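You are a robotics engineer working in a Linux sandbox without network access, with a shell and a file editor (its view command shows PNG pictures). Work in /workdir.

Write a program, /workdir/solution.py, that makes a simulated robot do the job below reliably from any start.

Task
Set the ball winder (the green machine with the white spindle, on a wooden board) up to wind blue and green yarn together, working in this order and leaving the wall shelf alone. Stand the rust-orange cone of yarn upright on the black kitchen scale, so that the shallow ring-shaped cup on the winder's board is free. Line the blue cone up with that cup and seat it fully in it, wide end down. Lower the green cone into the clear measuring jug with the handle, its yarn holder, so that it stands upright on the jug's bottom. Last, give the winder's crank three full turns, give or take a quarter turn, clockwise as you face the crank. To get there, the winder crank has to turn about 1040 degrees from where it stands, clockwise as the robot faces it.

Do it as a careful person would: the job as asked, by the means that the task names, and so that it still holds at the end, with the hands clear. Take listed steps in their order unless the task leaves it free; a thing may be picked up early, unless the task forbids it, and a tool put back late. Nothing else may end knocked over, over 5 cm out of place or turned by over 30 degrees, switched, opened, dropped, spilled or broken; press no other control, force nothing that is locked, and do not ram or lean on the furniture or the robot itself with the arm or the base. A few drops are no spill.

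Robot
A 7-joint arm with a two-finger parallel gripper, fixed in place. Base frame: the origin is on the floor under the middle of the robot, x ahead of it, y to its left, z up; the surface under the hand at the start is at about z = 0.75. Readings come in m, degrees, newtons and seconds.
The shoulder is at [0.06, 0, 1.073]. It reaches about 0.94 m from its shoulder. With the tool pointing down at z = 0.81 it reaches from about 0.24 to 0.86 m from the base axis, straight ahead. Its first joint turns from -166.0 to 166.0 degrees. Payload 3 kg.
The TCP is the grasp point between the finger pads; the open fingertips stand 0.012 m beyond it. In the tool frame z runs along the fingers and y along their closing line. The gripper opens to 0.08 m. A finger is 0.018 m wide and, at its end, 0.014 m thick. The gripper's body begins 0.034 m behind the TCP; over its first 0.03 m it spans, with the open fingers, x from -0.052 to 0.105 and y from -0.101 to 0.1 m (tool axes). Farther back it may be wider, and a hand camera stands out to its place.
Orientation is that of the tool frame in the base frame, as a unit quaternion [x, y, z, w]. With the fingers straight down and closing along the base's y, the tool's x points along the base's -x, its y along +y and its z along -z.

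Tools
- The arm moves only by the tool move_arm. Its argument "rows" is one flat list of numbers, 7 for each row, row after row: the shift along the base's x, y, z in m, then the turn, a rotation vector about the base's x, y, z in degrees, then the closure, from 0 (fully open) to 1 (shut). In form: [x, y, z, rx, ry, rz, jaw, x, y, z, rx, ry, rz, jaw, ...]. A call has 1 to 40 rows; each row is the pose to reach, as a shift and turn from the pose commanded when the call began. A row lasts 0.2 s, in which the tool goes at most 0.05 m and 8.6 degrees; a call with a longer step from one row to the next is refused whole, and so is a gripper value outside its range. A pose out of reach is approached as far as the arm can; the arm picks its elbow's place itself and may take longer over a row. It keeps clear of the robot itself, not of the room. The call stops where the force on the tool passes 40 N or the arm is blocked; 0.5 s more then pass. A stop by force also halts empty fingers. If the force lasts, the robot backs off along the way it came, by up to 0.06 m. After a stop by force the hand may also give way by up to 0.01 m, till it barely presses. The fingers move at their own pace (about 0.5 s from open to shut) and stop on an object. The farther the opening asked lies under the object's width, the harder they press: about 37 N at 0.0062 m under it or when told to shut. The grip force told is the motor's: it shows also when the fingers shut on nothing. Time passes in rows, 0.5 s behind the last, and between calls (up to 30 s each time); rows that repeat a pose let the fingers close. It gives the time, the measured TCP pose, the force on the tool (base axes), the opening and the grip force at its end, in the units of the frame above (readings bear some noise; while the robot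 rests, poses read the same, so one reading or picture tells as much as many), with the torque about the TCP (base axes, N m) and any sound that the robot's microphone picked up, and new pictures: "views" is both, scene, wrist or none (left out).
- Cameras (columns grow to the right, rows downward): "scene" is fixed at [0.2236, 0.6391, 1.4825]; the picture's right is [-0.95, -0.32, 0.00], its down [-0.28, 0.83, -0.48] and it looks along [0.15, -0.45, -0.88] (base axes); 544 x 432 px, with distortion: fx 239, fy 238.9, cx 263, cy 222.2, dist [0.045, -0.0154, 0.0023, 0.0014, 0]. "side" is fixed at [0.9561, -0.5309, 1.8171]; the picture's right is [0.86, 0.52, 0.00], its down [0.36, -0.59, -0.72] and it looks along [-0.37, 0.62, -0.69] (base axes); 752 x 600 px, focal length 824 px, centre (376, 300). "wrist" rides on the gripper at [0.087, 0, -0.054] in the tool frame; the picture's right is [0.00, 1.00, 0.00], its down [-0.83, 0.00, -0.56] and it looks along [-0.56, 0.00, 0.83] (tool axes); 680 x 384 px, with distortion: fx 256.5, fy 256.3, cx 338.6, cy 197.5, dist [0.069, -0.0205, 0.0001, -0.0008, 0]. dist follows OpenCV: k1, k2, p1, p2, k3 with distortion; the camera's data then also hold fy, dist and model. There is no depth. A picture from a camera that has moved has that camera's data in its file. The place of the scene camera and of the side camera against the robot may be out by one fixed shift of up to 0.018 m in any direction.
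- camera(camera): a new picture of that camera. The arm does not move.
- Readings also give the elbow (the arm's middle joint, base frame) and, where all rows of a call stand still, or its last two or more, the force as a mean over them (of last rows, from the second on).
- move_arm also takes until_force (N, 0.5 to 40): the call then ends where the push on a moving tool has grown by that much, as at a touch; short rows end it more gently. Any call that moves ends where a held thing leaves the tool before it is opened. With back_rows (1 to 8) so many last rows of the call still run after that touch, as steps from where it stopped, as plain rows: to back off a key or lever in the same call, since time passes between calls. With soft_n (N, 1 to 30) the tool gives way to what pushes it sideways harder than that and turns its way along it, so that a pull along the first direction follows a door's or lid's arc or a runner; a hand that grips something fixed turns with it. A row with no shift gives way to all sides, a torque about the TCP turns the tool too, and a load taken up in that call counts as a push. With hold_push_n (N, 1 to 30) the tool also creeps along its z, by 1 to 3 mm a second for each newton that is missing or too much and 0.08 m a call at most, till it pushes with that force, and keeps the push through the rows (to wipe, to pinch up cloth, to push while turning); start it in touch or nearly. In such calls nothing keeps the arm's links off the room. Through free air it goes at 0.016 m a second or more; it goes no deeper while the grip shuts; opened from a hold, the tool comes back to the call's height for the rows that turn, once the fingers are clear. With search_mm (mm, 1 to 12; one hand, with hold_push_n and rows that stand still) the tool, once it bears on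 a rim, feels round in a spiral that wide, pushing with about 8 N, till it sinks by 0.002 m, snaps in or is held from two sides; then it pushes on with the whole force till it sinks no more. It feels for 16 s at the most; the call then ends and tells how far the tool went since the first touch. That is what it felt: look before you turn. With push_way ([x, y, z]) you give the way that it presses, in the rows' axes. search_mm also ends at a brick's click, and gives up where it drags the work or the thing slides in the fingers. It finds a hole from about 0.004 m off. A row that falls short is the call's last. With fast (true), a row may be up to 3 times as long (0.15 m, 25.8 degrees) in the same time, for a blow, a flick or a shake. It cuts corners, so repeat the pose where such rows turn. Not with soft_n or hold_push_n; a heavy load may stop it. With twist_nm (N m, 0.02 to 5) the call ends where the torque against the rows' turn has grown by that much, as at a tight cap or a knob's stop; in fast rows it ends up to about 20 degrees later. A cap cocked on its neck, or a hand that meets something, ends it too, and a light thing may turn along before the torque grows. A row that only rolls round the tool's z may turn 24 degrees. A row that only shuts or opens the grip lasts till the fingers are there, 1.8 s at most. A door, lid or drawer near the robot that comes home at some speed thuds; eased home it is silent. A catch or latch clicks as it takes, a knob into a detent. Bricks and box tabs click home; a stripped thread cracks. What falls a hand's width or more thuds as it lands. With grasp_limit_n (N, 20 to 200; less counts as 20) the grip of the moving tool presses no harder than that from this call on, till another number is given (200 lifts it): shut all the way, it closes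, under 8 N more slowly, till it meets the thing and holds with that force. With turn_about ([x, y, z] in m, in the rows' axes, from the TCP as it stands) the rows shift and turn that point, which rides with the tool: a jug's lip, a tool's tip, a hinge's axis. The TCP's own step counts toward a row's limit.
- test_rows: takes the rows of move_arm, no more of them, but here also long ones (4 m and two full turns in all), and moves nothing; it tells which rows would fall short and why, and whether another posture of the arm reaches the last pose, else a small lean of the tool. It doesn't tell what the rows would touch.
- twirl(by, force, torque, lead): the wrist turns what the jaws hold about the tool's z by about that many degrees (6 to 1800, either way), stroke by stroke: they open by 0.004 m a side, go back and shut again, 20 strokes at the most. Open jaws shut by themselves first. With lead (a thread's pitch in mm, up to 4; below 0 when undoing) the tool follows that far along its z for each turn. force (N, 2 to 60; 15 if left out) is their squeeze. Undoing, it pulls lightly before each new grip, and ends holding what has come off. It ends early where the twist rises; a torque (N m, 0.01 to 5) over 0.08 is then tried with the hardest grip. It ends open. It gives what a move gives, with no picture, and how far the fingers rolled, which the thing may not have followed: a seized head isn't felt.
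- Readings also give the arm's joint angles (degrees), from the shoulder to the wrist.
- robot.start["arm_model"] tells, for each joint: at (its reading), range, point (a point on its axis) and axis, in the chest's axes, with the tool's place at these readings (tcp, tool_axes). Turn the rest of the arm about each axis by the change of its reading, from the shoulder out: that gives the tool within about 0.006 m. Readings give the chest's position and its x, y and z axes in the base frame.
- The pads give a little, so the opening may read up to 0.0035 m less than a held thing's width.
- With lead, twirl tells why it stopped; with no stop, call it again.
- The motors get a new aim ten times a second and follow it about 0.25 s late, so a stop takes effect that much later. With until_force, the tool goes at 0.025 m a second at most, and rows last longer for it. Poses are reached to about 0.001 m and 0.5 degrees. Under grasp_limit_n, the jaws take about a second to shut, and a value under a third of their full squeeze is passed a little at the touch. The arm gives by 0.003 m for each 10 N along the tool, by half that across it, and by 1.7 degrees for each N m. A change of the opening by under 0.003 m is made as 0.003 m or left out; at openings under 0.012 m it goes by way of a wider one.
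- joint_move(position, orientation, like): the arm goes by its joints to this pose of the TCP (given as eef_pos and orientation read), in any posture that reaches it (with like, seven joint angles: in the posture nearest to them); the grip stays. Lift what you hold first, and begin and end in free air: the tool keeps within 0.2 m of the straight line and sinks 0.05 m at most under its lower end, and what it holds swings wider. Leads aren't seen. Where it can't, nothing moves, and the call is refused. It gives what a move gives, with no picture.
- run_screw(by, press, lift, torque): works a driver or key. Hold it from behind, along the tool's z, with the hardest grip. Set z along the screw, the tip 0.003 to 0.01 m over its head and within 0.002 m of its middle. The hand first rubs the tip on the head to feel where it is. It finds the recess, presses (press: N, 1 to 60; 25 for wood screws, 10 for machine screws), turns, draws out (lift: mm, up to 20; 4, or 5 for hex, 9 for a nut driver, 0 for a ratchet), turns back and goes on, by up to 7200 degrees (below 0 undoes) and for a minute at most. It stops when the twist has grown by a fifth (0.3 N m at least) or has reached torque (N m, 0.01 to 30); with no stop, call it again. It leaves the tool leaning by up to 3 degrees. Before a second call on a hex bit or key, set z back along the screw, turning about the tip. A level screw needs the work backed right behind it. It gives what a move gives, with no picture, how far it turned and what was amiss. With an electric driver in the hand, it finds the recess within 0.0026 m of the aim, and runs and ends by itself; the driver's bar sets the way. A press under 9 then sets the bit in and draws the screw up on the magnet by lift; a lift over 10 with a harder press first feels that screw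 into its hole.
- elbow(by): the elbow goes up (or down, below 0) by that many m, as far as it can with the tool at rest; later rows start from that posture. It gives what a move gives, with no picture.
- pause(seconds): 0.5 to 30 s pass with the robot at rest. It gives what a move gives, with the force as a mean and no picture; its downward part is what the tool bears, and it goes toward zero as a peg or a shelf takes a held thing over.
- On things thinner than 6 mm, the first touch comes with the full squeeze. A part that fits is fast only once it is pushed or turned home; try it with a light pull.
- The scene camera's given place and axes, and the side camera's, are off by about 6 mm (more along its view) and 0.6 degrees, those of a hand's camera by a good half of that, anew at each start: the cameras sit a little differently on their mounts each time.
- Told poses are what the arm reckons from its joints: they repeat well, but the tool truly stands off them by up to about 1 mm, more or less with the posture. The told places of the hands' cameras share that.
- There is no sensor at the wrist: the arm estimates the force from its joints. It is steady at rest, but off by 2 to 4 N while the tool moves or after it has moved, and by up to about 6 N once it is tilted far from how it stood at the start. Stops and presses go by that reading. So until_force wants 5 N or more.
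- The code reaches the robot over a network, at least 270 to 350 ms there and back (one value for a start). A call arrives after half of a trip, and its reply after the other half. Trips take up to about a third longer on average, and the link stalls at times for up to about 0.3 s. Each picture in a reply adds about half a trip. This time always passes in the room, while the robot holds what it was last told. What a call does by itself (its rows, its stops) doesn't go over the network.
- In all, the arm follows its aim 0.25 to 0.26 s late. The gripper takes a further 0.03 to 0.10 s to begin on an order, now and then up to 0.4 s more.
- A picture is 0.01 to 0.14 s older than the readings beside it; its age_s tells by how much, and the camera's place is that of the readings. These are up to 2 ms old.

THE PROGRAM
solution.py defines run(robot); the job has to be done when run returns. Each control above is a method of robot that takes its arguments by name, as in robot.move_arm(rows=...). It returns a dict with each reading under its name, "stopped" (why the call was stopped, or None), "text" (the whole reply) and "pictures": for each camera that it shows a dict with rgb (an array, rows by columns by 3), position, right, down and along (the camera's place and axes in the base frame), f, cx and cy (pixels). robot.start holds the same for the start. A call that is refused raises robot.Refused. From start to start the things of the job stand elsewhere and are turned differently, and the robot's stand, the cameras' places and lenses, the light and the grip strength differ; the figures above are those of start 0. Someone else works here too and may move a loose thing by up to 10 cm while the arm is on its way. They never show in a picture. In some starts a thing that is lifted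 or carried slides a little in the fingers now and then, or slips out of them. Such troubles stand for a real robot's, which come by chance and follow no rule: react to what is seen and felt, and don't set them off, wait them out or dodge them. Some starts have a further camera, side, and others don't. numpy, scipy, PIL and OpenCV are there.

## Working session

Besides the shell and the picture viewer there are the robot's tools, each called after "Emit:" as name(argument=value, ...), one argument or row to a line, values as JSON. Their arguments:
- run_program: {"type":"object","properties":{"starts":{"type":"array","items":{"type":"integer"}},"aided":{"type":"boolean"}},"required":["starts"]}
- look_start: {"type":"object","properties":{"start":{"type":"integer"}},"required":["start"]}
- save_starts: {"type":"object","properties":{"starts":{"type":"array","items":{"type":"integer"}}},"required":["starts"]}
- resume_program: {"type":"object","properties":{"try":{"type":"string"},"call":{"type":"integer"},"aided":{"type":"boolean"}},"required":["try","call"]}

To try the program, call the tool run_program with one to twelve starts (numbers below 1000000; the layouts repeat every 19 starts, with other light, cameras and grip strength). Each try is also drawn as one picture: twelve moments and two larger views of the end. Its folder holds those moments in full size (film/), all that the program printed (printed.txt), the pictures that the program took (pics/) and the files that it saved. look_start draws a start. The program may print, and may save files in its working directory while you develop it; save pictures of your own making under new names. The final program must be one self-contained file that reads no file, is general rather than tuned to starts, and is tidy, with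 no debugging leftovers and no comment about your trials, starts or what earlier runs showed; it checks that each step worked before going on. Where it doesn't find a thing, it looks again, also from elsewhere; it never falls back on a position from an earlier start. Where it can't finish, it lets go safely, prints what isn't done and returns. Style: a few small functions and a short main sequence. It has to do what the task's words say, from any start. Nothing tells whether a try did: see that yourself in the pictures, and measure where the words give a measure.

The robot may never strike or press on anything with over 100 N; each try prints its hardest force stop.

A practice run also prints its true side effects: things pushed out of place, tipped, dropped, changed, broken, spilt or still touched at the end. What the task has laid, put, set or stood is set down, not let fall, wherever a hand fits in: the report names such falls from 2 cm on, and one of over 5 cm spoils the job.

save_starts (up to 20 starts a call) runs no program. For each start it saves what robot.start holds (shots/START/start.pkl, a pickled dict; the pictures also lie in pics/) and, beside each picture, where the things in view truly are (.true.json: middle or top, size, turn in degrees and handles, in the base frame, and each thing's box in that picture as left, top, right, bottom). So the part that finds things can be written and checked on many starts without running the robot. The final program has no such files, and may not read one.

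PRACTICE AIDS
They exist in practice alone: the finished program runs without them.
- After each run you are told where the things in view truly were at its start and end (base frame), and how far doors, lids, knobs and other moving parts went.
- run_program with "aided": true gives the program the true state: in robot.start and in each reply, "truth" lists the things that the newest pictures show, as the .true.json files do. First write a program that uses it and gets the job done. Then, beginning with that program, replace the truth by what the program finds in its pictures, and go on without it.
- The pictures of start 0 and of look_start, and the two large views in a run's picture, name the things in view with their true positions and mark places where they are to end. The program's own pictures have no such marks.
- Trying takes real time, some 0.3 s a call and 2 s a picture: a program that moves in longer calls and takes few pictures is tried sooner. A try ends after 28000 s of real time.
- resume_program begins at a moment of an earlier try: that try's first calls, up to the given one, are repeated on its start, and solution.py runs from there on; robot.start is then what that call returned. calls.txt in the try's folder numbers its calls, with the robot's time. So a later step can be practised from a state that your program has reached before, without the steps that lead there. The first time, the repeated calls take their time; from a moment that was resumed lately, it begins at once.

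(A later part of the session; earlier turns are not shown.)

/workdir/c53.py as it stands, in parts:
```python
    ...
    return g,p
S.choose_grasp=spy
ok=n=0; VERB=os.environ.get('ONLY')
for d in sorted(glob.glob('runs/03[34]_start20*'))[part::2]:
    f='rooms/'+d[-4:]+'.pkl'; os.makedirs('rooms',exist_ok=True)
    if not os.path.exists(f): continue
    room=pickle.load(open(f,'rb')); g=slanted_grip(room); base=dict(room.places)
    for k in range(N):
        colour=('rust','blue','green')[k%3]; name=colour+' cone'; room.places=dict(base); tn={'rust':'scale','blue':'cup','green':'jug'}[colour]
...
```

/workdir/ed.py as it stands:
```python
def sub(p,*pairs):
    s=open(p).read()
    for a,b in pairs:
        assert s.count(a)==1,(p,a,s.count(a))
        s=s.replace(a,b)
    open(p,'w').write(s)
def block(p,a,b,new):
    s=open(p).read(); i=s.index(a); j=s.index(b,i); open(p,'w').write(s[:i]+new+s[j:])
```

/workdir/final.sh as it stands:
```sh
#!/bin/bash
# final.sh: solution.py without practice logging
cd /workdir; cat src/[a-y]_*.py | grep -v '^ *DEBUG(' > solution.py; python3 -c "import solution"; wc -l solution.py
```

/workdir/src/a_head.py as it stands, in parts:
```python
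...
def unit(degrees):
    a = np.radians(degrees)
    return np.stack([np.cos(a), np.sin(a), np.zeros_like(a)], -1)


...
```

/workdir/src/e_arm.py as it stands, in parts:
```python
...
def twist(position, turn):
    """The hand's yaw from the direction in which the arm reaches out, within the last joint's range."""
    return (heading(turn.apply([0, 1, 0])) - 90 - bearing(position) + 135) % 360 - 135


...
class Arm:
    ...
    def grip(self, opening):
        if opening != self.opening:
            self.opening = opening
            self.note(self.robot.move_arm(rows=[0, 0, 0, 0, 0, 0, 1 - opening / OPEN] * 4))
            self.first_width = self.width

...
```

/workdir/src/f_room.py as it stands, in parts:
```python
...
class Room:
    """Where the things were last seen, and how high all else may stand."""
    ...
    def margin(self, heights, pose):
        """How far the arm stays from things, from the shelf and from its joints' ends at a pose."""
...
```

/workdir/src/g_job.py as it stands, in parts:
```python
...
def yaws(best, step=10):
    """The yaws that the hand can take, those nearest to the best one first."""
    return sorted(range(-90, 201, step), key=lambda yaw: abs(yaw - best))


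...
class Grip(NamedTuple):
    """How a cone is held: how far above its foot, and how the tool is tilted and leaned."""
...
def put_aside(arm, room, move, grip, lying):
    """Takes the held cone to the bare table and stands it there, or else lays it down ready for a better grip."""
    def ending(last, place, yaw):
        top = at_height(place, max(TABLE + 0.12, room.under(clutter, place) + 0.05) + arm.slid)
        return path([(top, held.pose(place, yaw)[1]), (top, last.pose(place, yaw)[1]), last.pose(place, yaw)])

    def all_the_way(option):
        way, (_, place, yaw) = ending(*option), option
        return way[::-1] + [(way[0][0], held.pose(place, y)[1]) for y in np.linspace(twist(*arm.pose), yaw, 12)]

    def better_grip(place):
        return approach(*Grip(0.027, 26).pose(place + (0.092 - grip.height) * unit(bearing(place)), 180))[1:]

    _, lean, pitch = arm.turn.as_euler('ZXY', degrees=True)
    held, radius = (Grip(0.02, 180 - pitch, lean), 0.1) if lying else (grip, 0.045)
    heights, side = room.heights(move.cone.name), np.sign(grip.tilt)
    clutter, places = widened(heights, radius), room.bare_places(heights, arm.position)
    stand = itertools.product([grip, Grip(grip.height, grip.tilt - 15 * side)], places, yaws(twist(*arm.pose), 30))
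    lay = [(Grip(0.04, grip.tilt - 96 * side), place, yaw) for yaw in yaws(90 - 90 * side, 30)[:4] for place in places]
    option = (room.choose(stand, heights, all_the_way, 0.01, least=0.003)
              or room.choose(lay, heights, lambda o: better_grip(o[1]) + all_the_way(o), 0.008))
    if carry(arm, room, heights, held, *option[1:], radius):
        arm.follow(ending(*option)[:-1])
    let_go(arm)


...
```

```bash
cd /workdir && python3 - <<'EOF'
from ed import *
import glob
g=glob.glob('src/g_job*')[0]
sub(g,('''    stand = itertools.product([grip, Grip(grip.height, grip.tilt - 15 * side)], places, yaws(twist(*arm.pose), 30))
    lay = [(Grip(0.04, grip.tilt - 96 * side), place, yaw) for yaw in yaws(90 - 90 * side, 30)[:4] for place in places]
''','''    turns = yaws(twist(*arm.pose), 30)
    stand = itertools.product([grip, Grip(grip.height, grip.tilt - 15 * side)], places, turns)
    outward = [yaw for yaw in turns if side * unit(yaw)[0] > 0.4]
    lay = [(Grip(0.04, grip.tilt - 96 * side), place, yaw) for yaw in outward for place in places]
'''))
s=open('c53.py').read()
s=s.replace("S.choose_grasp=spy","""S.choose_grasp=spy
th=Room.thread
def spy2(self,H,o):
    r=th(self,H,o)
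    if VERB and r is None: print('  no way: best margins',[round(1000*max(self.margin(H,p) for row in t for p in row)) for t in o],'z',[round(t[0][0][0][2],2) for t in o],file=sys.stderr)
    return r
Room.thread=spy2""")
open('c53.py','w').write(s)
EOF
./final.sh; (ONLY="05r-32 11r35 13r93" timeout 500 python3 c53.py 0 6 20 2>&1 | cut -c1-250 | awk '!s[$0]++' | grep -v "tilt 0\|tilt=-3" | head -40 > f2.txt &) ; ONLY="12b137 14g-175" timeout 400 python3 c53.py 1 6 20 2>&1| cut -c1-200 | awk '!s[$0]++' | grep -v "tilt 0\|tilt=-3"| head -20;  while pgrep -f "python3 c53.py" >/dev/null; do sleep 5; done; cat f2.txt
```

```text
1077 solution.py
  grasp Grip(height=0.06, tilt=120, lean=0) tw 70 m 0.008
  released [0.311 0.276 0.786] r0.37 heading rel 68 tilt 96
  grasp Grip(height=0.092, tilt=65, lean=0) tw 56 m 0.014
  grasp Grip(height=0.085, tilt=120, lean=0) tw 143 m 0.015
  released [0.344 0.163 0.786] r0.33 heading rel 73 tilt 96
  grasp Grip(height=0.092, tilt=65, lean=0) tw 58 m 0.008
  grasp Grip(height=0.101, tilt=0, lean=0) tw 0 m 0.014
cases 2 ok 2
  grasp Grip(height=0.06, tilt=-120, lean=0) tw 144 m 0.017
  released [ 0.382 -0.125  0.786] r0.35 heading rel -35 tilt 96
  grasp Grip(height=0.092, tilt=-70, lean=0) tw 152 m 0.014
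  grasp Grip(height=0.092, tilt=-90, lean=0) tw 186 m 0.005
  no way: best margins [-20, -20, 25, 26, 31, 32, 37, 33, 30, 27, 25, 38, 40] z [np.float64(0.91), np.float64(0.91), np.float64(0.88), np.float64(0.88), np.float64(0.88), np.float64(0.88), np.float64(0.88), np.float64(0.88), np.float64(0.88), np.floa
  released [ 0.728 -0.019  0.786] r0.67 heading rel 36 tilt 96
2011 rust [ 0.728 -0.019] h35 FAIL ['laid96', 'laid96', 'laid96', 'laid96'] []
  grasp Grip(height=0.092, tilt=-90, lean=0) tw 205 m 0.005
  no way: best margins [-20, -28, -20, -20, -20, -20, -20, -20, -19, -20, 4, 9] z [np.float64(0.91), np.float64(0.91), np.float64(0.91), np.float64(0.91), np.float64(0.91), np.float64(0.91), np.float64(0.91), np.float64(0.91), np.float64(0.91), np.fl
  released [0.496 0.575 0.786] r0.72 heading rel 40 tilt 96
2013 rust [0.496 0.575] h93 FAIL ['laid96', 'laid96', 'laid96', 'laid96'] []
cases 3 ok 1
```

```bash
cd /workdir && ls && ls v && wc -l solution.py src/* && cat final.sh build.sh
```

```text
build.sh
c1.py
c10.py
c11.py
c12.py
c13.py
c14.py
c15.py
c16.py
c17.py
c18.py
c19.py
c2.py
c20.py
c21.py
c22.py
c23.py
c24.py
c25.py
c26.py
c27.py
c28.py
c29.py
c3.py
c30.py
c31.py
c32.py
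c33.py
c34.py
c35.py
c36.py
c37.py
c38.py
c39.py
c4.py
c40.py
c41.py
c42.py
c43.py
c44.py
c45.py
c46.py
c47.py
c48.py
c49.py
c5.py
c50.py
c51.py
c52.py
c53.py
c54.py
c55.py
c6.py
c7.py
c8.py
c9.py
cam.py
collect.py
data.py
dev.py
ed.py
exp_a.py
exp_b.py
exp_c.py
exp_crank.py
exp_jug.py
exp_loop.py
exp_res.py
exp_slip.py
f0.txt
f1.txt
f2.txt
final.sh
kin.py
knobs.pkl
lg.sh
lib0.py
lib1.py
mkres.py
mont.py
o1.txt
o2.txt
pics
rl.py
room2015.pkl
room30002.pkl
rooms
rs.py
runs
shots
show.sh
solution.py
src
src_bak1
src_bak2
src_bak3
src_bak4
start0
t1.py
t2.py
t3.py
t4.py
t5.py
t6.py
t7.py
tab.py
tilted.pkl
v
a.png
b.png
f2015.png
final_030.py
final_034.py
final_040.py
  1077 solution.py
   144 src/a_head.py
    85 src/b_view.py
   111 src/c_find.py
    73 src/d_cone.py
   150 src/e_arm.py
   135 src/f_room.py
   388 src/g_job.py
    42 src/z_log.py
  2205 total
#!/bin/bash
# final.sh: solution.py without practice logging
cd /workdir; cat src/[a-y]_*.py | grep -v '^ *DEBUG(' > solution.py; python3 -c "import solution"; wc -l solution.py
#!/bin/bash
# build.sh [main file]: solution.py with practice logging
cd /workdir; cat src/[a-y]_*.py $1 src/z_log.py > solution.py; python3 -c "import solution"
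```

```bash
cd /workdir && cat src/e_arm*
```

```text
# ---------------------------------------------------------------- the arm

OPEN = 0.08
LOW, HIGH = TABLE + 0.19, TABLE + 0.29  # the hand passes over all things at LOW, and swings freely at HIGH
CAMERA = np.array([0.087, 0, -0.054])
GAZE = np.array([-0.56, 0, 0.83])
FINGER = np.array([(x * wide, y * thick, z) for x in (-1, 1) for y in (0, 1)
                   for wide, thick, z in ((0.011, 0.016, 0.014), (0.014, 0.032, -0.036))])
# Balls (x, y, z, radius) in the tool frame that cover the hand, its camera and the open fingers.
HAND = np.array([(0, 0, z, 0.05) for z in (-0.25, -0.2, -0.15, -0.12)] + [(0, -0.068, -0.127, 0.03)]
                + [(0, y, z, r) for y in np.linspace(-0.08, 0.08, 7) for z, r in ((-0.056, 0.023), (-0.085, 0.03))]
                + [(-0.033, 0, -0.07, 0.022), (0.05, 0, -0.07, 0.018), (0.088, 0, -0.058, 0.024)]
                + [(0, s * y, z, r) for s in (-1, 1) for y, z, r in ((0.047, 0.003, 0.01), (0.054, -0.02, 0.014))])


def twist(position, turn):
    """The hand's yaw from the direction in which the arm reaches out, within the last joint's range."""
    return (heading(turn.apply([0, 1, 0])) - 90 - bearing(position) + 135) % 360 - 135


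class Chain:
    """The arm's kinematics with the elbow up."""

    def __init__(self, start):
        model, chest = start['arm_model'], np.array(start['chest position'])
        self.zero, self.limits = np.radians(model['at']), np.radians(model['range'])
        self.points, self.axes = np.array(model['point']) + chest, np.array(model['axis'])
        self.tcp, self.tool = np.array(model['tcp']) + chest, np.array(model['tool_axes']).T
        self.limits[3, 1] += 0.14  # the arm gains this much near its base by swinging the elbow out
        along, across = self.axes[4], self.axes[5]
        self.forearm = np.array([(*(self.points[5] - back * along + side * across), r) for back, side, r in (
            (0.3, 0, 0.06), (0.22, 0, 0.06), (0.17, 0.08, 0.04), (0.12, 0.08, 0.04), (0.06, 0.08, 0.04),
            (0, 0.075, 0.057), (0, 0.04, 0.057), (0, 0, 0.057))])

    def frames(self, q):
        turns, shifts = [np.eye(3)], [np.zeros(3)]
        for step, point in zip(Rot.from_rotvec(self.axes * (q - self.zero)[:, None]).as_matrix(), self.points):
            shifts.append(shifts[-1] + turns[-1] @ (point - step @ point))
            turns.append(turns[-1] @ step)
        return np.array(turns[1:]), np.array(shifts[1:])

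    def pose(self, q):
        turns, shifts = self.frames(q)
        return turns[6] @ self.tcp + shifts[6], Rot.from_matrix(turns[6] @ self.tool)

    def solve(self, position, turn):
        """Joint angles for a pose, or None."""
        q, free = np.radians([bearing(position), 30, 0, 110, 0, 40, -twist(position, turn)]), [0, 1, 3, 4, 5, 6]
        for _ in range(30):
            turns, shifts = self.frames(q)
            tcp, tool = turns[6] @ self.tcp + shifts[6], turns[6] @ self.tool
            error = np.r_[position - tcp, 0.2 * Rot.from_matrix(turn.as_matrix() @ tool.T).as_rotvec()]
            if np.linalg.norm(error) < 5e-4:
                return q
            axes, points = np.einsum('nij,nj->ni', turns, self.axes), np.einsum('nij,nj->ni', turns, self.points)
            slope = np.c_[np.cross(axes, tcp - points - shifts), 0.2 * axes][free]
            step = np.linalg.solve(slope @ slope.T + 1e-5 * np.eye(6), slope @ error)
            q[free] += step * min(1, 0.4 / np.abs(step).max())
            q = np.clip(q, *self.limits.T)
        return None

    def balls(self, position, turn):
        """Balls that cover the hand and forearm at a pose, and the play to the joints' ends, a straight elbow
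        or a wrist about to flip; None out of reach."""
        q = self.solve(position, turn)
        if q is None or not -115 < twist(position, turn) < 205:
            return None
        turns, shifts = self.frames(q)
        centres = np.r_[position + turn.apply(HAND[:, :3]), self.forearm[:, :3] @ turns[4].T + shifts[4]]
        wrist = min(max(0.05 + 0.2 * q[5], 0.07), max(1.35 - abs(q[4]), 0.055))
        play = min(np.abs(q[:, None] - self.limits).min(), q[3] - np.radians(33), wrist)
        return centres, np.r_[HAND[:, 3], self.forearm[:, 3]], play


class Arm:
    """Moves the hand and takes its pictures."""

    def __init__(self, robot):
        self.robot, self.chain, self.camera = robot, Chain(robot.start), Camera()
        self.opening = self.first_width = OPEN
        self.note(robot.start)

    def note(self, reply):
        self.position, self.turn = np.array(reply['eef_pos']), Rot.from_quat(reply['orientation'])
        self.width, self.joints = reply['gripper_width'], np.radians(reply['joint angles'])
        return not reply['stopped']

    @property
    def pose(self):
        return self.position, self.turn

    @property
    def holding(self):
        return self.opening == 0 and self.width > 0.015

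    @property
    def slid(self):
        """How far the held cone has slid down, by how much the jaws have closed on its taper."""
        return max(self.first_width - self.width, 0) / (2 * CONE_TAPER)

    def is_at(self, position, turn):
        return np.linalg.norm(position - self.position) < 0.008 and (turn * self.turn.inv()).magnitude() < 0.05

    def follow(self, poses, step=0.04, start=None, **options):
        """Goes through the poses; False where the arm was stopped or fell short. start: its aim, if a load bends it."""
        way = path([start or self.pose, *poses, poses[-1]], step)
        for first in range(0, len(way) - 1, 38):
            (place, turn), *part = way[first:first + 39]
            rows = [(*(p - place), *(t * turn.inv()).as_rotvec(degrees=True), 1 - self.opening / OPEN) for p, t in part]
            if not self.note(self.robot.move_arm(rows=np.ravel(rows).tolist(), **options)) or not self.is_at(*part[-1]):
                return False
        return True

    def go(self, position, **options):
        return self.follow([(position, self.turn)], **options)

    def grip(self, opening):
        if opening != self.opening:
            self.opening = opening
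            self.note(self.robot.move_arm(rows=[0, 0, 0, 0, 0, 0, 1 - opening / OPEN] * 4))
            self.first_width = self.width

    def swing(self, position, turn):
        """Goes to a pose in free air by the joints, a quarter turn at a time."""
        goal = self.chain.solve(position, turn)
        if goal is None:
            return False
        way = np.linspace(self.joints, goal, int(np.abs(goal - self.joints).max() / (np.pi / 2)) + 2)[1:]
        for q in way:
            p, t = (position, turn) if np.allclose(q, goal) else self.chain.pose(q)
            p = at_height(p, max(p[2], HIGH))
            try:
                if not self.note(self.robot.joint_move(position=p.tolist(), orientation=t.as_quat().tolist(),
                                                       like=np.degrees(q).tolist())):
                    return False
            except self.robot.Refused:
                self.follow([(p, t)])
        return self.is_at(position, turn)

    def release(self, opening):
        self.grip(opening)
        self.go(self.position + 0.06 * UP, until_force=10)

    def look(self):
        view = View(self.robot.camera(camera='wrist')['pictures']['wrist'], self.camera)
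        for side in (-1, 1):
            view.hide(self.position + self.turn.apply((FINGER + (0, self.width / 2, 0)) * (1, side, 1)))
        return view
```

```bash
cd /workdir && cat src/f_room.py
```

```text
# ---------------------------------------------------------------- keeping clear of things

CELL = 0.005
CLEARANCE = 0.045  # under a carried cone: a short fall, but one that takes it clear of the fingers
# Radius and height of the round posts that stand for tall things; the winder's also have their place on it.
POSTS = {'jug': (0.1, JUG_HEIGHT), **dict.fromkeys(('rust cone', 'blue cone', 'green cone'), (0.03, CONE_HEIGHT))}
WINDER_POSTS = [((SPINDLE_TO_CUP, 0), 0.05, 0.026), ((0, 0), 0.05, 0.07), ((0, 0), 0.016, 0.15),
                ((-SPINDLE_TO_KNOB, 0), 0.045, 0.105), ((0.067, -0.055), 0.012, 0.137)]
SHELF_FRONT, SHELF_UNDERSIDE = 0.034, TABLE + 0.45


def widened(heights, radius):
    return cv2.dilate(heights, cv2.getStructuringElement(cv2.MORPH_ELLIPSE, (2 * round(radius / CELL) + 1,) * 2))


def flat_parts(view, views):
    """Mask of what lies flat on the table, for there the view agrees with one from elsewhere."""
    def spread(a, b):
        return cv2.blur(a * b, (15, 15)) - cv2.blur(a, (15, 15)) * cv2.blur(b, (15, 15))

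    others, agreement = [v for v in views if apart(v.told[0], view.told[0]) > 0.1], []
    for level in (TABLE, TABLE + 0.008):
        table = view.onto(np.indices(view.seen.shape).reshape(2, -1).T[:, ::-1], level).reshape(*view.seen.shape, 3)
        own, *rest = (np.nan_to_num(v.sample(cv2.GaussianBlur(v.shade, (0, 0), 1) - 5, table)) for v in [view] + others)
        agreement += [spread(own, b) / np.sqrt((spread(own, own) + 1e-4) * (spread(b, b) + 1e-4)) for b in rest]
    return cv2.morphologyEx(np.float32(np.max(agreement, 0) > 0.8), cv2.MORPH_OPEN, np.ones((3, 3)))


class Room:
    """Where the things were last seen, and how high all else may stand."""

    def __init__(self, chain, views, winder, places):
        self.chain, self.winder, self.places = chain, winder, places
        self.cells = grid(at_height(SHOULDER, TABLE), 1.05, CELL)
        self.ground, flat = np.full(self.cells.shape[:2], TABLE), [flat_parts(v, views) for v in views]
        for height in np.arange(0.005, 0.095, 0.01):
            seen_through = np.nansum([v.sample(f, self.cells + height * UP) for v, f in zip(views, flat)], 0) > 0.5
            self.ground[~seen_through] = TABLE + height + 0.01
        self.ground = ndimage.median_filter(self.ground, 3)
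        for name, radius, height in (('blue cone', 0.07, 0), ('green cone', 0.07, 0), ('scale', 0.13, PAN_HEIGHT)):
            self.ground[apart(self.cells, places[name]) < radius] = TABLE + height
        back, left = ((self.cells - winder.spindle) @ winder.offset(*way) for way in ((1, 0), (0, 1)))
        self.ground[(np.abs(back - 0.06) < 0.165) & (np.abs(left) < 0.09)] = TABLE + BOARD_HEIGHT
        for place, radius, height in WINDER_POSTS:
            self.ground[apart(self.cells, winder.point(*place)) < radius] = TABLE + height

    def heights(self, *without):
        heights = self.ground.copy()
        for name in POSTS.keys() - without:
            (radius, height), place = POSTS[name], self.places[name]
            heights = np.maximum(heights, (place[2] + height) * (apart(self.cells, place) < radius))
        return heights

    def under(self, heights, points):
        index = np.int32(np.round((points - self.cells[0, 0]) / CELL)).clip(0, len(heights) - 1)
        return heights[index[..., 0], index[..., 1]]

    def margin(self, heights, pose):
        """How far the arm stays from things, from the shelf and from its joints' ends at a pose."""
        balls = self.chain.balls(*pose)
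        if balls is None:
            return -1.0
        centres, radii, play = balls
        around = grid(np.zeros(3), 0.08, CELL).reshape(-1, 3)
        above = centres[:, 2:] - self.under(heights, centres[:, None] + around)
        things = np.hypot(apart(around, 0), np.maximum(above, 0)).min(1)
        shelf = np.hypot(np.maximum(SHELF_FRONT - (centres - self.winder.spindle) @ self.winder.along, 0),
                         np.maximum(SHELF_UNDERSIDE - centres[:, 2], 0))
        things, shelf = np.min(things - radii), np.min(shelf - radii)
        return min(things, shelf, 4 * shelf, 0.2 * play - 0.01)  # unlike things, the shelf is mapped with no slack

    def choose(self, options, heights, poses=lambda option: [option], enough=0.02, least=-np.inf):
        """The first option whose poses leave enough margin, or else the one that leaves most; None under the least."""
        best = None
        for option in options:
            margin = np.inf
            for pose in poses(option):
                margin = min(margin, self.margin(heights, pose)) if margin > least else margin
            if margin > least:
                best, least = option, margin + 0.0005
            if margin >= enough:
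                break
        DEBUG('margin', max(least, -9) * 1000)
        return best

    def way_out(self, heights, place, turn):
        """The poses from above a place to the free air between robot and shelf, as high as the shelf allows."""
        shelf = (self.winder.spindle - SHOULDER) @ self.winder.along + SHELF_FRONT
        overhang = max(0, *unit(bearing(place) + np.array([-35, 0, 35])) @ turn.apply(HAND[0, :3])) + HAND[0, 3]
        near = SHOULDER + min(apart(place, SHOULDER), 0.6, shelf - overhang - 0.02) * unit(bearing(place))
        ways = [[(at_height(p, max(place[2], z)), turn) for p, z in ((place, level), (near, level), (near, HIGH))]
                for level in LOW - 0.015 * np.arange(4)]
        return self.choose(ways, heights, lambda way: [p for p in path(way[:2]) if self.chain.balls(*p)], enough=0.012)

    def route(self, heights, start, end, radius):
        """The way for the underside of a carried thing of that radius: low, and over bare table where it can."""
        clutter, reach = widened(heights, radius + 0.01) - TABLE, apart(self.cells, SHOULDER)
        toll = np.float32(1 + 100 * (clutter + ndimage.gaussian_filter(clutter, 4))
                          + 10 * np.maximum(reach - 0.65, 0) + 40 * np.maximum(0.36 - reach, 0))
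        to_go = np.float32(1e6 * (apart(self.cells, end) > CELL))
        cross = cv2.getStructuringElement(cv2.MORPH_CROSS, (3, 3))
        for _ in range(400):
            to_go = np.minimum.reduce([to_go, cv2.erode(to_go, cross) + toll, cv2.erode(to_go, None) + 1.4 * toll])
        way, around = [self.under(self.cells, start)], grid(np.zeros(3), CELL, CELL).reshape(-1, 3)
        while apart(way[-1], end) > 2 * CELL and len(way) < 400:
            way.append(peak(way[-1] + around, -self.under(to_go, way[-1] + around))[0])
        way = np.array([start, *ndimage.gaussian_filter1d(way, 3, axis=0, mode='nearest'), end])
        floor = np.where(apart(self.cells, start) < 0.06, np.minimum(heights, start[2]), heights)
        floor = np.where(floor < end[2] + 0.012, np.minimum(floor, end[2]), floor)
        way[:, 2] = ndimage.maximum_filter(self.under(widened(floor, radius), way), 13) + CLEARANCE
        return np.array([way[0], *way[6:-3:6], way[-1]])

    def thread(self, heights, options):
        """Picks one pose for each point of a way from its table by height and yaw: clear, low and in small steps.
        None where there is no way through."""
        margins = np.array([[[self.margin(heights, pose) for pose in row] for row in table] for table in options])
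        index = np.indices(margins.shape[1:])
        off = np.abs(index[1] - margins.shape[2] // 2)
        toll = index[0] + 0.2 * off + 500 * np.maximum(0.012 - margins, 0) + 1000 * (margins <= -0.012)
        toll[[0, -1]] += 20 * off
        for k in range(len(toll) - 2, -1, -1):
            toll[k] += ndimage.minimum_filter(toll[k + 1], 3, mode='nearest')
        near, poses = True, []
        for table, costs in zip(options, toll):
            row, column = np.unravel_index(np.argmin(np.where(near, costs, np.inf)), costs.shape)
            near = np.maximum(np.abs(index[0] - row), np.abs(index[1] - column)) <= 1
            poses.append(table[row][column])
        return poses if min(self.margin(heights, pose) for pose in poses) > -0.012 else None

    def bare_places(self, heights, near):
        """Places on the bare table within easy reach; first the roomy ones that are near."""
        room = CELL * ndimage.distance_transform_edt(heights <= TABLE)
        fit = (room > 0.045) & (np.abs(apart(self.cells, SHOULDER) - 0.52) < 0.16)
        return list(peaks(self.cells, np.where(fit, np.minimum(room, 0.11) - 0.1 * apart(self.cells, near), -1), 10))
```

```bash
cd /workdir && cat src/g_job.py
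```

```text
# ---------------------------------------------------------------- looking for things

class Thing(NamedTuple):
    """spot gives its likely places in views of the whole table, find its exact place near a guess."""
    name: str
    spot: Callable
    find: Callable


SCALE = Thing('scale', spot_pan, find_pan)
MEASURING_JUG = Thing('jug', spot_jug, find_jug)
WINDER_CUP = Thing('cup', lambda views: [w.cup for w in [find_winder(views)] if w], find_cup)
CONES = {colour: Thing(f'{colour} cone', partial(spot_cone, colour=colour), partial(find_cone, colour=colour))
         for colour in ('rust', 'blue', 'green')}


def yaws(best, step=10):
    """The yaws that the hand can take, those nearest to the best one first."""
    return sorted(range(-90, 201, step), key=lambda yaw: abs(yaw - best))


def place_of(found):
    return found.foot if isinstance(found, Cone) else found


def spotted(thing, views, find=None):
    """A thing's place in views of the whole table, or None."""
    found = ((find or thing.find)(views, guess) for guess in thing.spot(views))
    return next((place_of(f) for f in found if f is not None), None)


def sweep(arm, ways, radius, height, yaw, tilt):
    """Pictures from an arc round the robot."""
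    poses = [(at_height(SHOULDER + radius * unit(way), height), attitude(way + yaw, tilt)) for way in ways]
    return [arm.look() for pose in poses if arm.swing(*pose)]


def overview(arm, middle, again):
    """Pictures of the whole table; each further time from other places, and wider."""
    ends = np.clip(middle + (70 + 25 * again) * np.array([-1, 1]), -95 - 15 * again, 95 + 15 * again)
    return sweep(arm, np.linspace(*ends, 5 + again), 0.32 + 0.06 * again, TABLE + 0.4 - 0.03 * again, 0, -8)


def survey(arm):
    """Finds all things of the job and maps the table."""
    middle, views = bearing(arm.position), []
    for again in range(3):
        views += overview(arm, middle, again)
        arm.camera.balance(views)
        winder, pan = find_winder(views), spotted(SCALE, views)
        ends = [middle + 30 if pan is None else bearing(pan), bearing(winder.spindle) if winder else middle - 30]
        views += sweep(arm, np.linspace(*ends, 3), 0.55, TABLE + 0.32 - 0.015 * again, 180, -45)
        arm.camera.calibrate(views)
        winder = find_winder(views)
        places = {thing.name: spotted(thing, views) for thing in (SCALE, MEASURING_JUG)}
        for colour in ('blue', 'green'):
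            places[f'{colour} cone'] = spotted(CONES[colour], views, partial(find_standing, colour=colour, reach=0.03))
        missing = [name for name, place in {'winder': winder, **places}.items() if place is None]
        if not missing:
            return Room(arm.chain, views, winder, {**places, 'cup': winder.cup, 'rust cone': winder.cup})
    raise Unfinished('not found: ' + ', '.join(missing))


def withdraw(arm, room):
    way = room.way_out(room.heights(), *arm.pose)
    return arm.is_at(*way[-1]) or arm.follow(way)


def move_to(arm, room, pose):
    """Takes the empty hand up and straight to a like pose where that way is free, else round by the robot."""
    heights = room.heights()
    way_in = room.way_out(heights, *pose)[::-1] + [pose]
    direct = [room.way_out(heights, *arm.pose)[0], *way_in[-2:]]
    alike = (pose[1] * arm.turn.inv()).magnitude() < 0.8 and abs(arm.joints[2]) < 0.7
    if alike and all(room.margin(heights, p) > 0.012 for p in path(direct)[1:]) and arm.follow(direct):
        return True
    upright = way_in[0][0], attitude(heading(pose[1].apply([0, 1, 0])) - 90, 0)
    return withdraw(arm, room) and (arm.swing(*way_in[0]) or arm.swing(*upright)) and arm.follow(way_in[1:])


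def look_down(arm, room, place):
    """A picture from above a place."""
    turns = [attitude(bearing(place) + yaw, tilt) for yaw in yaws(twist(*arm.pose), 45) for tilt in (-34, -22)]
    poses = [(at_height(place - turn.apply(CAMERA + 0.3 * GAZE), z), turn)
             for turn in turns for z in (LOW + 0.07, LOW + 0.04, LOW + 0.01)]
    move_to(arm, room, room.choose(poses, room.heights(), enough=0.015))
    arm.grip(OPEN)
    return arm.look()


def seek(arm, room, thing):
    """Looks for a thing from up to three sides: where it was last seen, then wherever it may be."""
    guesses, sweeps = [room.places[thing.name]], 0
    for _ in range(8):
        if not guesses:
            withdraw(arm, room)
            guesses, sweeps = list(thing.spot(overview(arm, bearing(room.places[thing.name]), sweeps % 2))), sweeps + 1
            continue
        guess, views = guesses.pop(0), []
        for aside in (0, 0.12 * unit(bearing(guess) + 120), 0.12 * unit(bearing(guess) - 120)):
            views.append(look_down(arm, room, guess + aside))
            found = thing.find(views, guess)
            if found is not None and apart(place_of(found), guess) < 0.08:
                room.places[thing.name] = place_of(found)
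                return found
            if found is not None:
                guesses.insert(0, place_of(found))
                break
    raise Unfinished(f'the {thing.name} is not to be seen')


# ---------------------------------------------------------------- moving a cone

class Grip(NamedTuple):
    """How a cone is held: how far above its foot, and how the tool is tilted and leaned."""
    height: float
    tilt: float
    lean: float = 0

    def pose(self, foot, yaw):
        return foot + self.height * UP, attitude(bearing(foot) + yaw, self.tilt, self.lean)


class Move(NamedTuple):
    """A cone, where it goes, and how."""
    colour: str
    target: Thing
    tolerance: float  # how far from the target's middle it may stand
    grip: Grip
    yaw: float = 180
    opening: float = OPEN  # as far as the fingers may open there
    deepest: float = TABLE  # as low as the hand may go there

    @property
    def cone(self):
        return CONES[self.colour]

    def is_done(self, cone, target):
        return cone.tilt == 0 and apart(cone.foot, target) < self.tolerance and abs(cone.foot[2] - target[2]) < 0.006


# For a cone that stands where its own grip can't get at it.
SPARE_GRIPS = [Grip(0.092, tilt) for tilt in (-15, -50, -65)]
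# For a cone that lies: first the grips with which it can be stood up again.
LYING_GRIPS = ([Grip(0.092, tilt) for tilt in (-70, -80, 55, 65, -55, -90)],
               [Grip(height, tilt) for height in (0.085, 0.06) for tilt in (65, 80, 100, 120, 135, -80, -100, -120)])


def slanted_grip(room):
    """The grip with which the hand best reaches the cup, over the winder and under the shelf."""
    options = itertools.product([Grip(0.092, tilt) for tilt in (-33, -36, -39, -30, -42)], range(130, 201, 10))
    return room.choose(options, room.heights('rust cone'),
                       lambda o: [o[0].pose(room.winder.cup + z * UP, o[1]) for z in (0, 0.06)], enough=0.015)[0]


def approach(place, turn):
    """The poses by which the open fingers come down on both sides of a place."""
    closing = turn.apply([0, 1, 0])
    above = place + 0.06 * (UP - closing * closing[2])
    return [(at_height(above, max(above[2], LOW - 0.04)), turn), (above, turn), (place, turn)]


def choose_grasp(room, move, cone):
    """A grip and the hand's pose for it. A lying cone may be taken askew, from one side and by the fingertips."""
    def grasp(grip, yaw, skew=0, roll=0):
        turn = spin(skew) * cone.turn * attitude(yaw + roll, grip.tilt)
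        return grip, (cone.point(grip.height) - turn.apply(0.0003 * abs(roll) * UP), turn)

    def best(options, enough, least):
        return room.choose(options, heights, lambda option: approach(*option[1])[::-1], enough, least)

    heights = room.heights(move.cone.name)
    if cone.lies:
        usual, *others = ([grasp(grip, heading(cone.axis) + 180 * (grip.tilt < 0), skew, roll)
                           for skew in (0, 12, -12, 25, -25) for roll in (0, 10, -10, 20, -20, 30, -30)
                           for grip in grips] for grips in LYING_GRIPS)
        enough, least = 0.006, 0.002
    else:
        usual, *others = ([grasp(grip, bearing(cone.foot) + yaw) for yaw in yaws(move.yaw)]
                          for grip in [move.grip, *SPARE_GRIPS])
        enough, least = 0.02, -0.004
    return best(usual, enough, least) or best(sum(others, usual), min(enough, 0.01), -0.012) or (None, None)


def pick(arm, room, move, cone):
    """Closes the hand on a cone, looking on the way down that it is still there. The grip, or None."""
    def still_there():
        return cone.tilt > 0 or find_standing([arm.look()], cone.foot, move.colour, 0.009)

    grip, pose = choose_grasp(room, move, cone)
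    if grip and move_to(arm, room, approach(*pose)[0]):
        arm.grip(OPEN)
        if still_there():
            arm.follow(approach(*pose)[1:], until_force=8)
            if arm.is_at(*pose) and still_there():
                arm.grip(0)
    return grip if arm.holding else None


def carry(arm, room, heights, grip, place, yaw, radius=0.045):
    """Carries the held cone low over the table to above a place, and brings the hand to that yaw there."""
    way = room.route(heights, arm.position - grip.height * UP, place, radius) + arm.slid * UP
    way = way.repeat(1 + 6 // len(way), 0)  # steps enough for the hand to turn the way its last joint allows
    options = [[[grip.pose(foot + lift * UP, middle + change) for change in range(-45, 46, 15)]
                for lift in np.arange(6) * 0.02]
               for foot, middle in zip(way, np.linspace(twist(*arm.pose), yaw, len(way)))]
    poses = room.thread(heights, options)
    return bool(poses) and arm.follow(poses + [(poses[-1][0], grip.pose(place, yaw)[1])], step=0.045)


def set_down(arm, move, place):
    """Lowers the held cone till it touches or the hand may go no deeper; lets go if it is then on the place's level."""
    goal = place + move.grip.height * UP
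    levels = arm.position[2], max(goal[2] - 0.025, move.deepest)
    arm.follow([(at_height(goal, z), arm.turn) for z in levels], until_force=6)
    if not (arm.holding and -0.02 < arm.position[2] - goal[2] < arm.slid + 0.013):
        return False
    arm.release(move.opening)
    return True


def deliver(arm, room, move):
    """Brings the held cone to its target, which is looked at once more before the cone goes down."""
    grip, name = move.grip, move.target.name
    for _ in range(3):
        place = room.places[name]
        yaw = room.choose(yaws(move.yaw), room.heights(move.cone.name, name),
                          lambda yaw: [grip.pose(place + z * UP, yaw) for z in (0, 0.04)])
        if arm.holding and carry(arm, room, room.heights(move.cone.name), grip, place, yaw):
            view = arm.look()
            view.hide(Cone(arm.position - grip.height * UP).rims())
            seen = move.target.find([view], place)
            if seen is None:
                return False
            room.places[name] = seen
            if apart(seen, place) < 0.03 and set_down(arm, move, seen):
                return True
    return False


def let_go(arm):
    """Lowers what the hand holds till it rests, opens and rises."""
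    if arm.holding:
        arm.go(at_height(arm.position, TABLE + 0.02), until_force=6)
        arm.release(OPEN)


def put_aside(arm, room, move, grip, lying):
    """Takes the held cone to the bare table and stands it there, or else lays it down ready for a better grip."""
    def ending(last, place, yaw):
        top = at_height(place, max(TABLE + 0.12, room.under(clutter, place) + 0.05) + arm.slid)
        return path([(top, held.pose(place, yaw)[1]), (top, last.pose(place, yaw)[1]), last.pose(place, yaw)])

    def all_the_way(option):
        way, (_, place, yaw) = ending(*option), option
        return way[::-1] + [(way[0][0], held.pose(place, y)[1]) for y in np.linspace(twist(*arm.pose), yaw, 12)]

    def better_grip(place):
        return approach(*Grip(0.027, 26).pose(place + (0.092 - grip.height) * unit(bearing(place)), 180))[1:]

    _, lean, pitch = arm.turn.as_euler('ZXY', degrees=True)
    held, radius = (Grip(0.02, 180 - pitch, lean), 0.1) if lying else (grip, 0.045)
    heights, side = room.heights(move.cone.name), np.sign(grip.tilt)
    clutter, places = widened(heights, radius), room.bare_places(heights, arm.position)
    turns = yaws(twist(*arm.pose), 30)
    stand = itertools.product([grip, Grip(grip.height, grip.tilt - 15 * side)], places, turns)
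    outward = [yaw for yaw in turns if side * unit(yaw)[0] > 0.4]
    lay = [(Grip(0.04, grip.tilt - 96 * side), place, yaw) for yaw in outward for place in places]
    option = (room.choose(stand, heights, all_the_way, 0.01, least=0.003)
              or room.choose(lay, heights, lambda o: better_grip(o[1]) + all_the_way(o), 0.008))
    if carry(arm, room, heights, held, *option[1:], radius):
        arm.follow(ending(*option)[:-1])
    let_go(arm)


def move_cone(arm, room, move):
    """Sets a cone down on its target and sees that it stands there; starts over where that fails.
    One that slipped into its place is set down anew, unless the hand has no room to open there."""
    placed = False
    for _ in range(14):
        target, cone = seek(arm, room, move.target), seek(arm, room, move.cone)
        if move.is_done(cone, target) and (placed or move.opening < OPEN):
            return
        grip = pick(arm, room, move, cone)
        placed = grip == move.grip and deliver(arm, room, move)
        if arm.holding:
            print(f'the {move.cone.name}', 'had fallen over' if cone.lies else 'needs a new grip')
            put_aside(arm, room, move, grip, cone.lies)
        elif grip and not placed:
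            print(f'the {move.cone.name} slipped out of the fingers')
        if grip:
            room.places[move.cone.name] = room.places[move.target.name] if placed else at_height(arm.position, TABLE)
    withdraw(arm, room)
    raise Unfinished(f'the {move.cone.name} would not stand in its place')


# ---------------------------------------------------------------- the crank

CRANK_TURN, STROKE = 1060, 45


def see_crank(arm, room):
    """The crank's angle, as seen from both sides of it."""
    views = []
    for back, left in ((-0.12, 0.08), (-0.12, -0.08), (-0.07, 0), (-0.17, 0)):
        views.append(look_down(arm, room, room.winder.point(back, left)))
        spindle, _ = locate(views, room.winder.spindle, SPINDLE, 0.004)
        winder = Winder(spindle, unit(heading(room.places['cup'] - spindle)))
        angle = find_knob(views, winder) if len(views) > 1 else None
        if angle is not None:
            room.winder = winder
            return angle
    raise Unfinished('the crank is not to be seen')


def on_knob(winder, angle, middle):
    """The hand's pose at an angle of a stroke. The knob rolls between the pads, and the hand rolls a little too."""
    rock = 8 * (angle - middle) / STROKE
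    lean = np.radians(13 + rock)
    roll = -KNOB_RADIUS * np.radians(angle - middle - rock) * np.clip(2 * np.sin(np.radians(middle)), -1, 1)
    above = roll + (0.006 if abs(middle % 360 - 180) < STROKE else 0.003)  # near the table, by the very fingertips
    place = winder.knob(angle) - 0.007 * winder.along + above * winder.offset(0, -np.sin(lean), np.cos(lean))
    return at_height(place, max(place[2], TABLE + 0.027)), attitude(heading(winder.along), 20, 13 + rock)


def wind(arm, room, angle, goal):
    """Turns the crank in short strokes with a fresh grip for each; returns the angle that it surely reached."""
    ends = np.linspace(angle, goal, int(np.ceil((goal - angle) / STROKE)) + 1)
    place, turn = on_knob(room.winder, angle, ends[:2].mean())
    arm.grip(0.03)
    if move_to(arm, room, (at_height(place, LOW), turn)) and arm.follow([(place, turn)], until_force=8):
        for first, last in zip(ends, ends[1:]):
            stroke = [on_knob(room.winder, a, (first + last) / 2) for a in np.linspace(first, last, 5)]
            arm.opening = 0.0135
            if not arm.follow(stroke[:1] + stroke, until_force=25) or arm.width < 0.0145:
                break
            angle, arm.opening = last, 0.026
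            regrip = on_knob(room.winder, last, 1.5 * last - 0.5 * first)
            if not arm.follow([stroke[-1], regrip], start=stroke[-1], until_force=25):
                break
        arm.grip(0.03)
        arm.go(arm.position + 0.03 * UP, until_force=25)
    return angle


def turn_crank(arm, room):
    """Winds on till the pictures confirm the whole turn."""
    angle = see_crank(arm, room)
    goal = angle + CRANK_TURN
    for _ in range(8):
        reached = wind(arm, room, angle, goal)
        angle = reached + (see_crank(arm, room) - reached + 180) % 360 - 180
        if angle > goal - 25:
            return
    raise Unfinished(f'the crank is {goal - angle:.0f} degrees short')


# ---------------------------------------------------------------- the job

def rust_onto_scale(arm, room):
    move_cone(arm, room, Move('rust', SCALE, 0.04, slanted_grip(room)))


def blue_into_cup(arm, room):
    move_cone(arm, room, Move('blue', WINDER_CUP, 0.011, slanted_grip(room)))


def green_into_jug(arm, room):
    deepest = TABLE + JUG_HEIGHT - 0.032  # the palm is then just over the rim
    move_cone(arm, room, Move('green', MEASURING_JUG, 0.014, Grip(0.101, 0), yaw=0, opening=0.055, deepest=deepest))


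STEPS = {'rust cone onto the scale': rust_onto_scale, 'blue cone into the cup': blue_into_cup,
         'green cone into the jug': green_into_jug, 'three turns of the crank': turn_crank}


def run(robot):
    arm, left = Arm(robot), list(STEPS)
    try:
        room = survey(arm)
        for name, step in STEPS.items():
            step(arm, room)
            left.remove(name)
            print('done:', name)
    except (Unfinished, robot.Refused) as trouble:
        let_go(arm)
        print(f'stopped, {trouble}; not done:', '; '.join(left))
```

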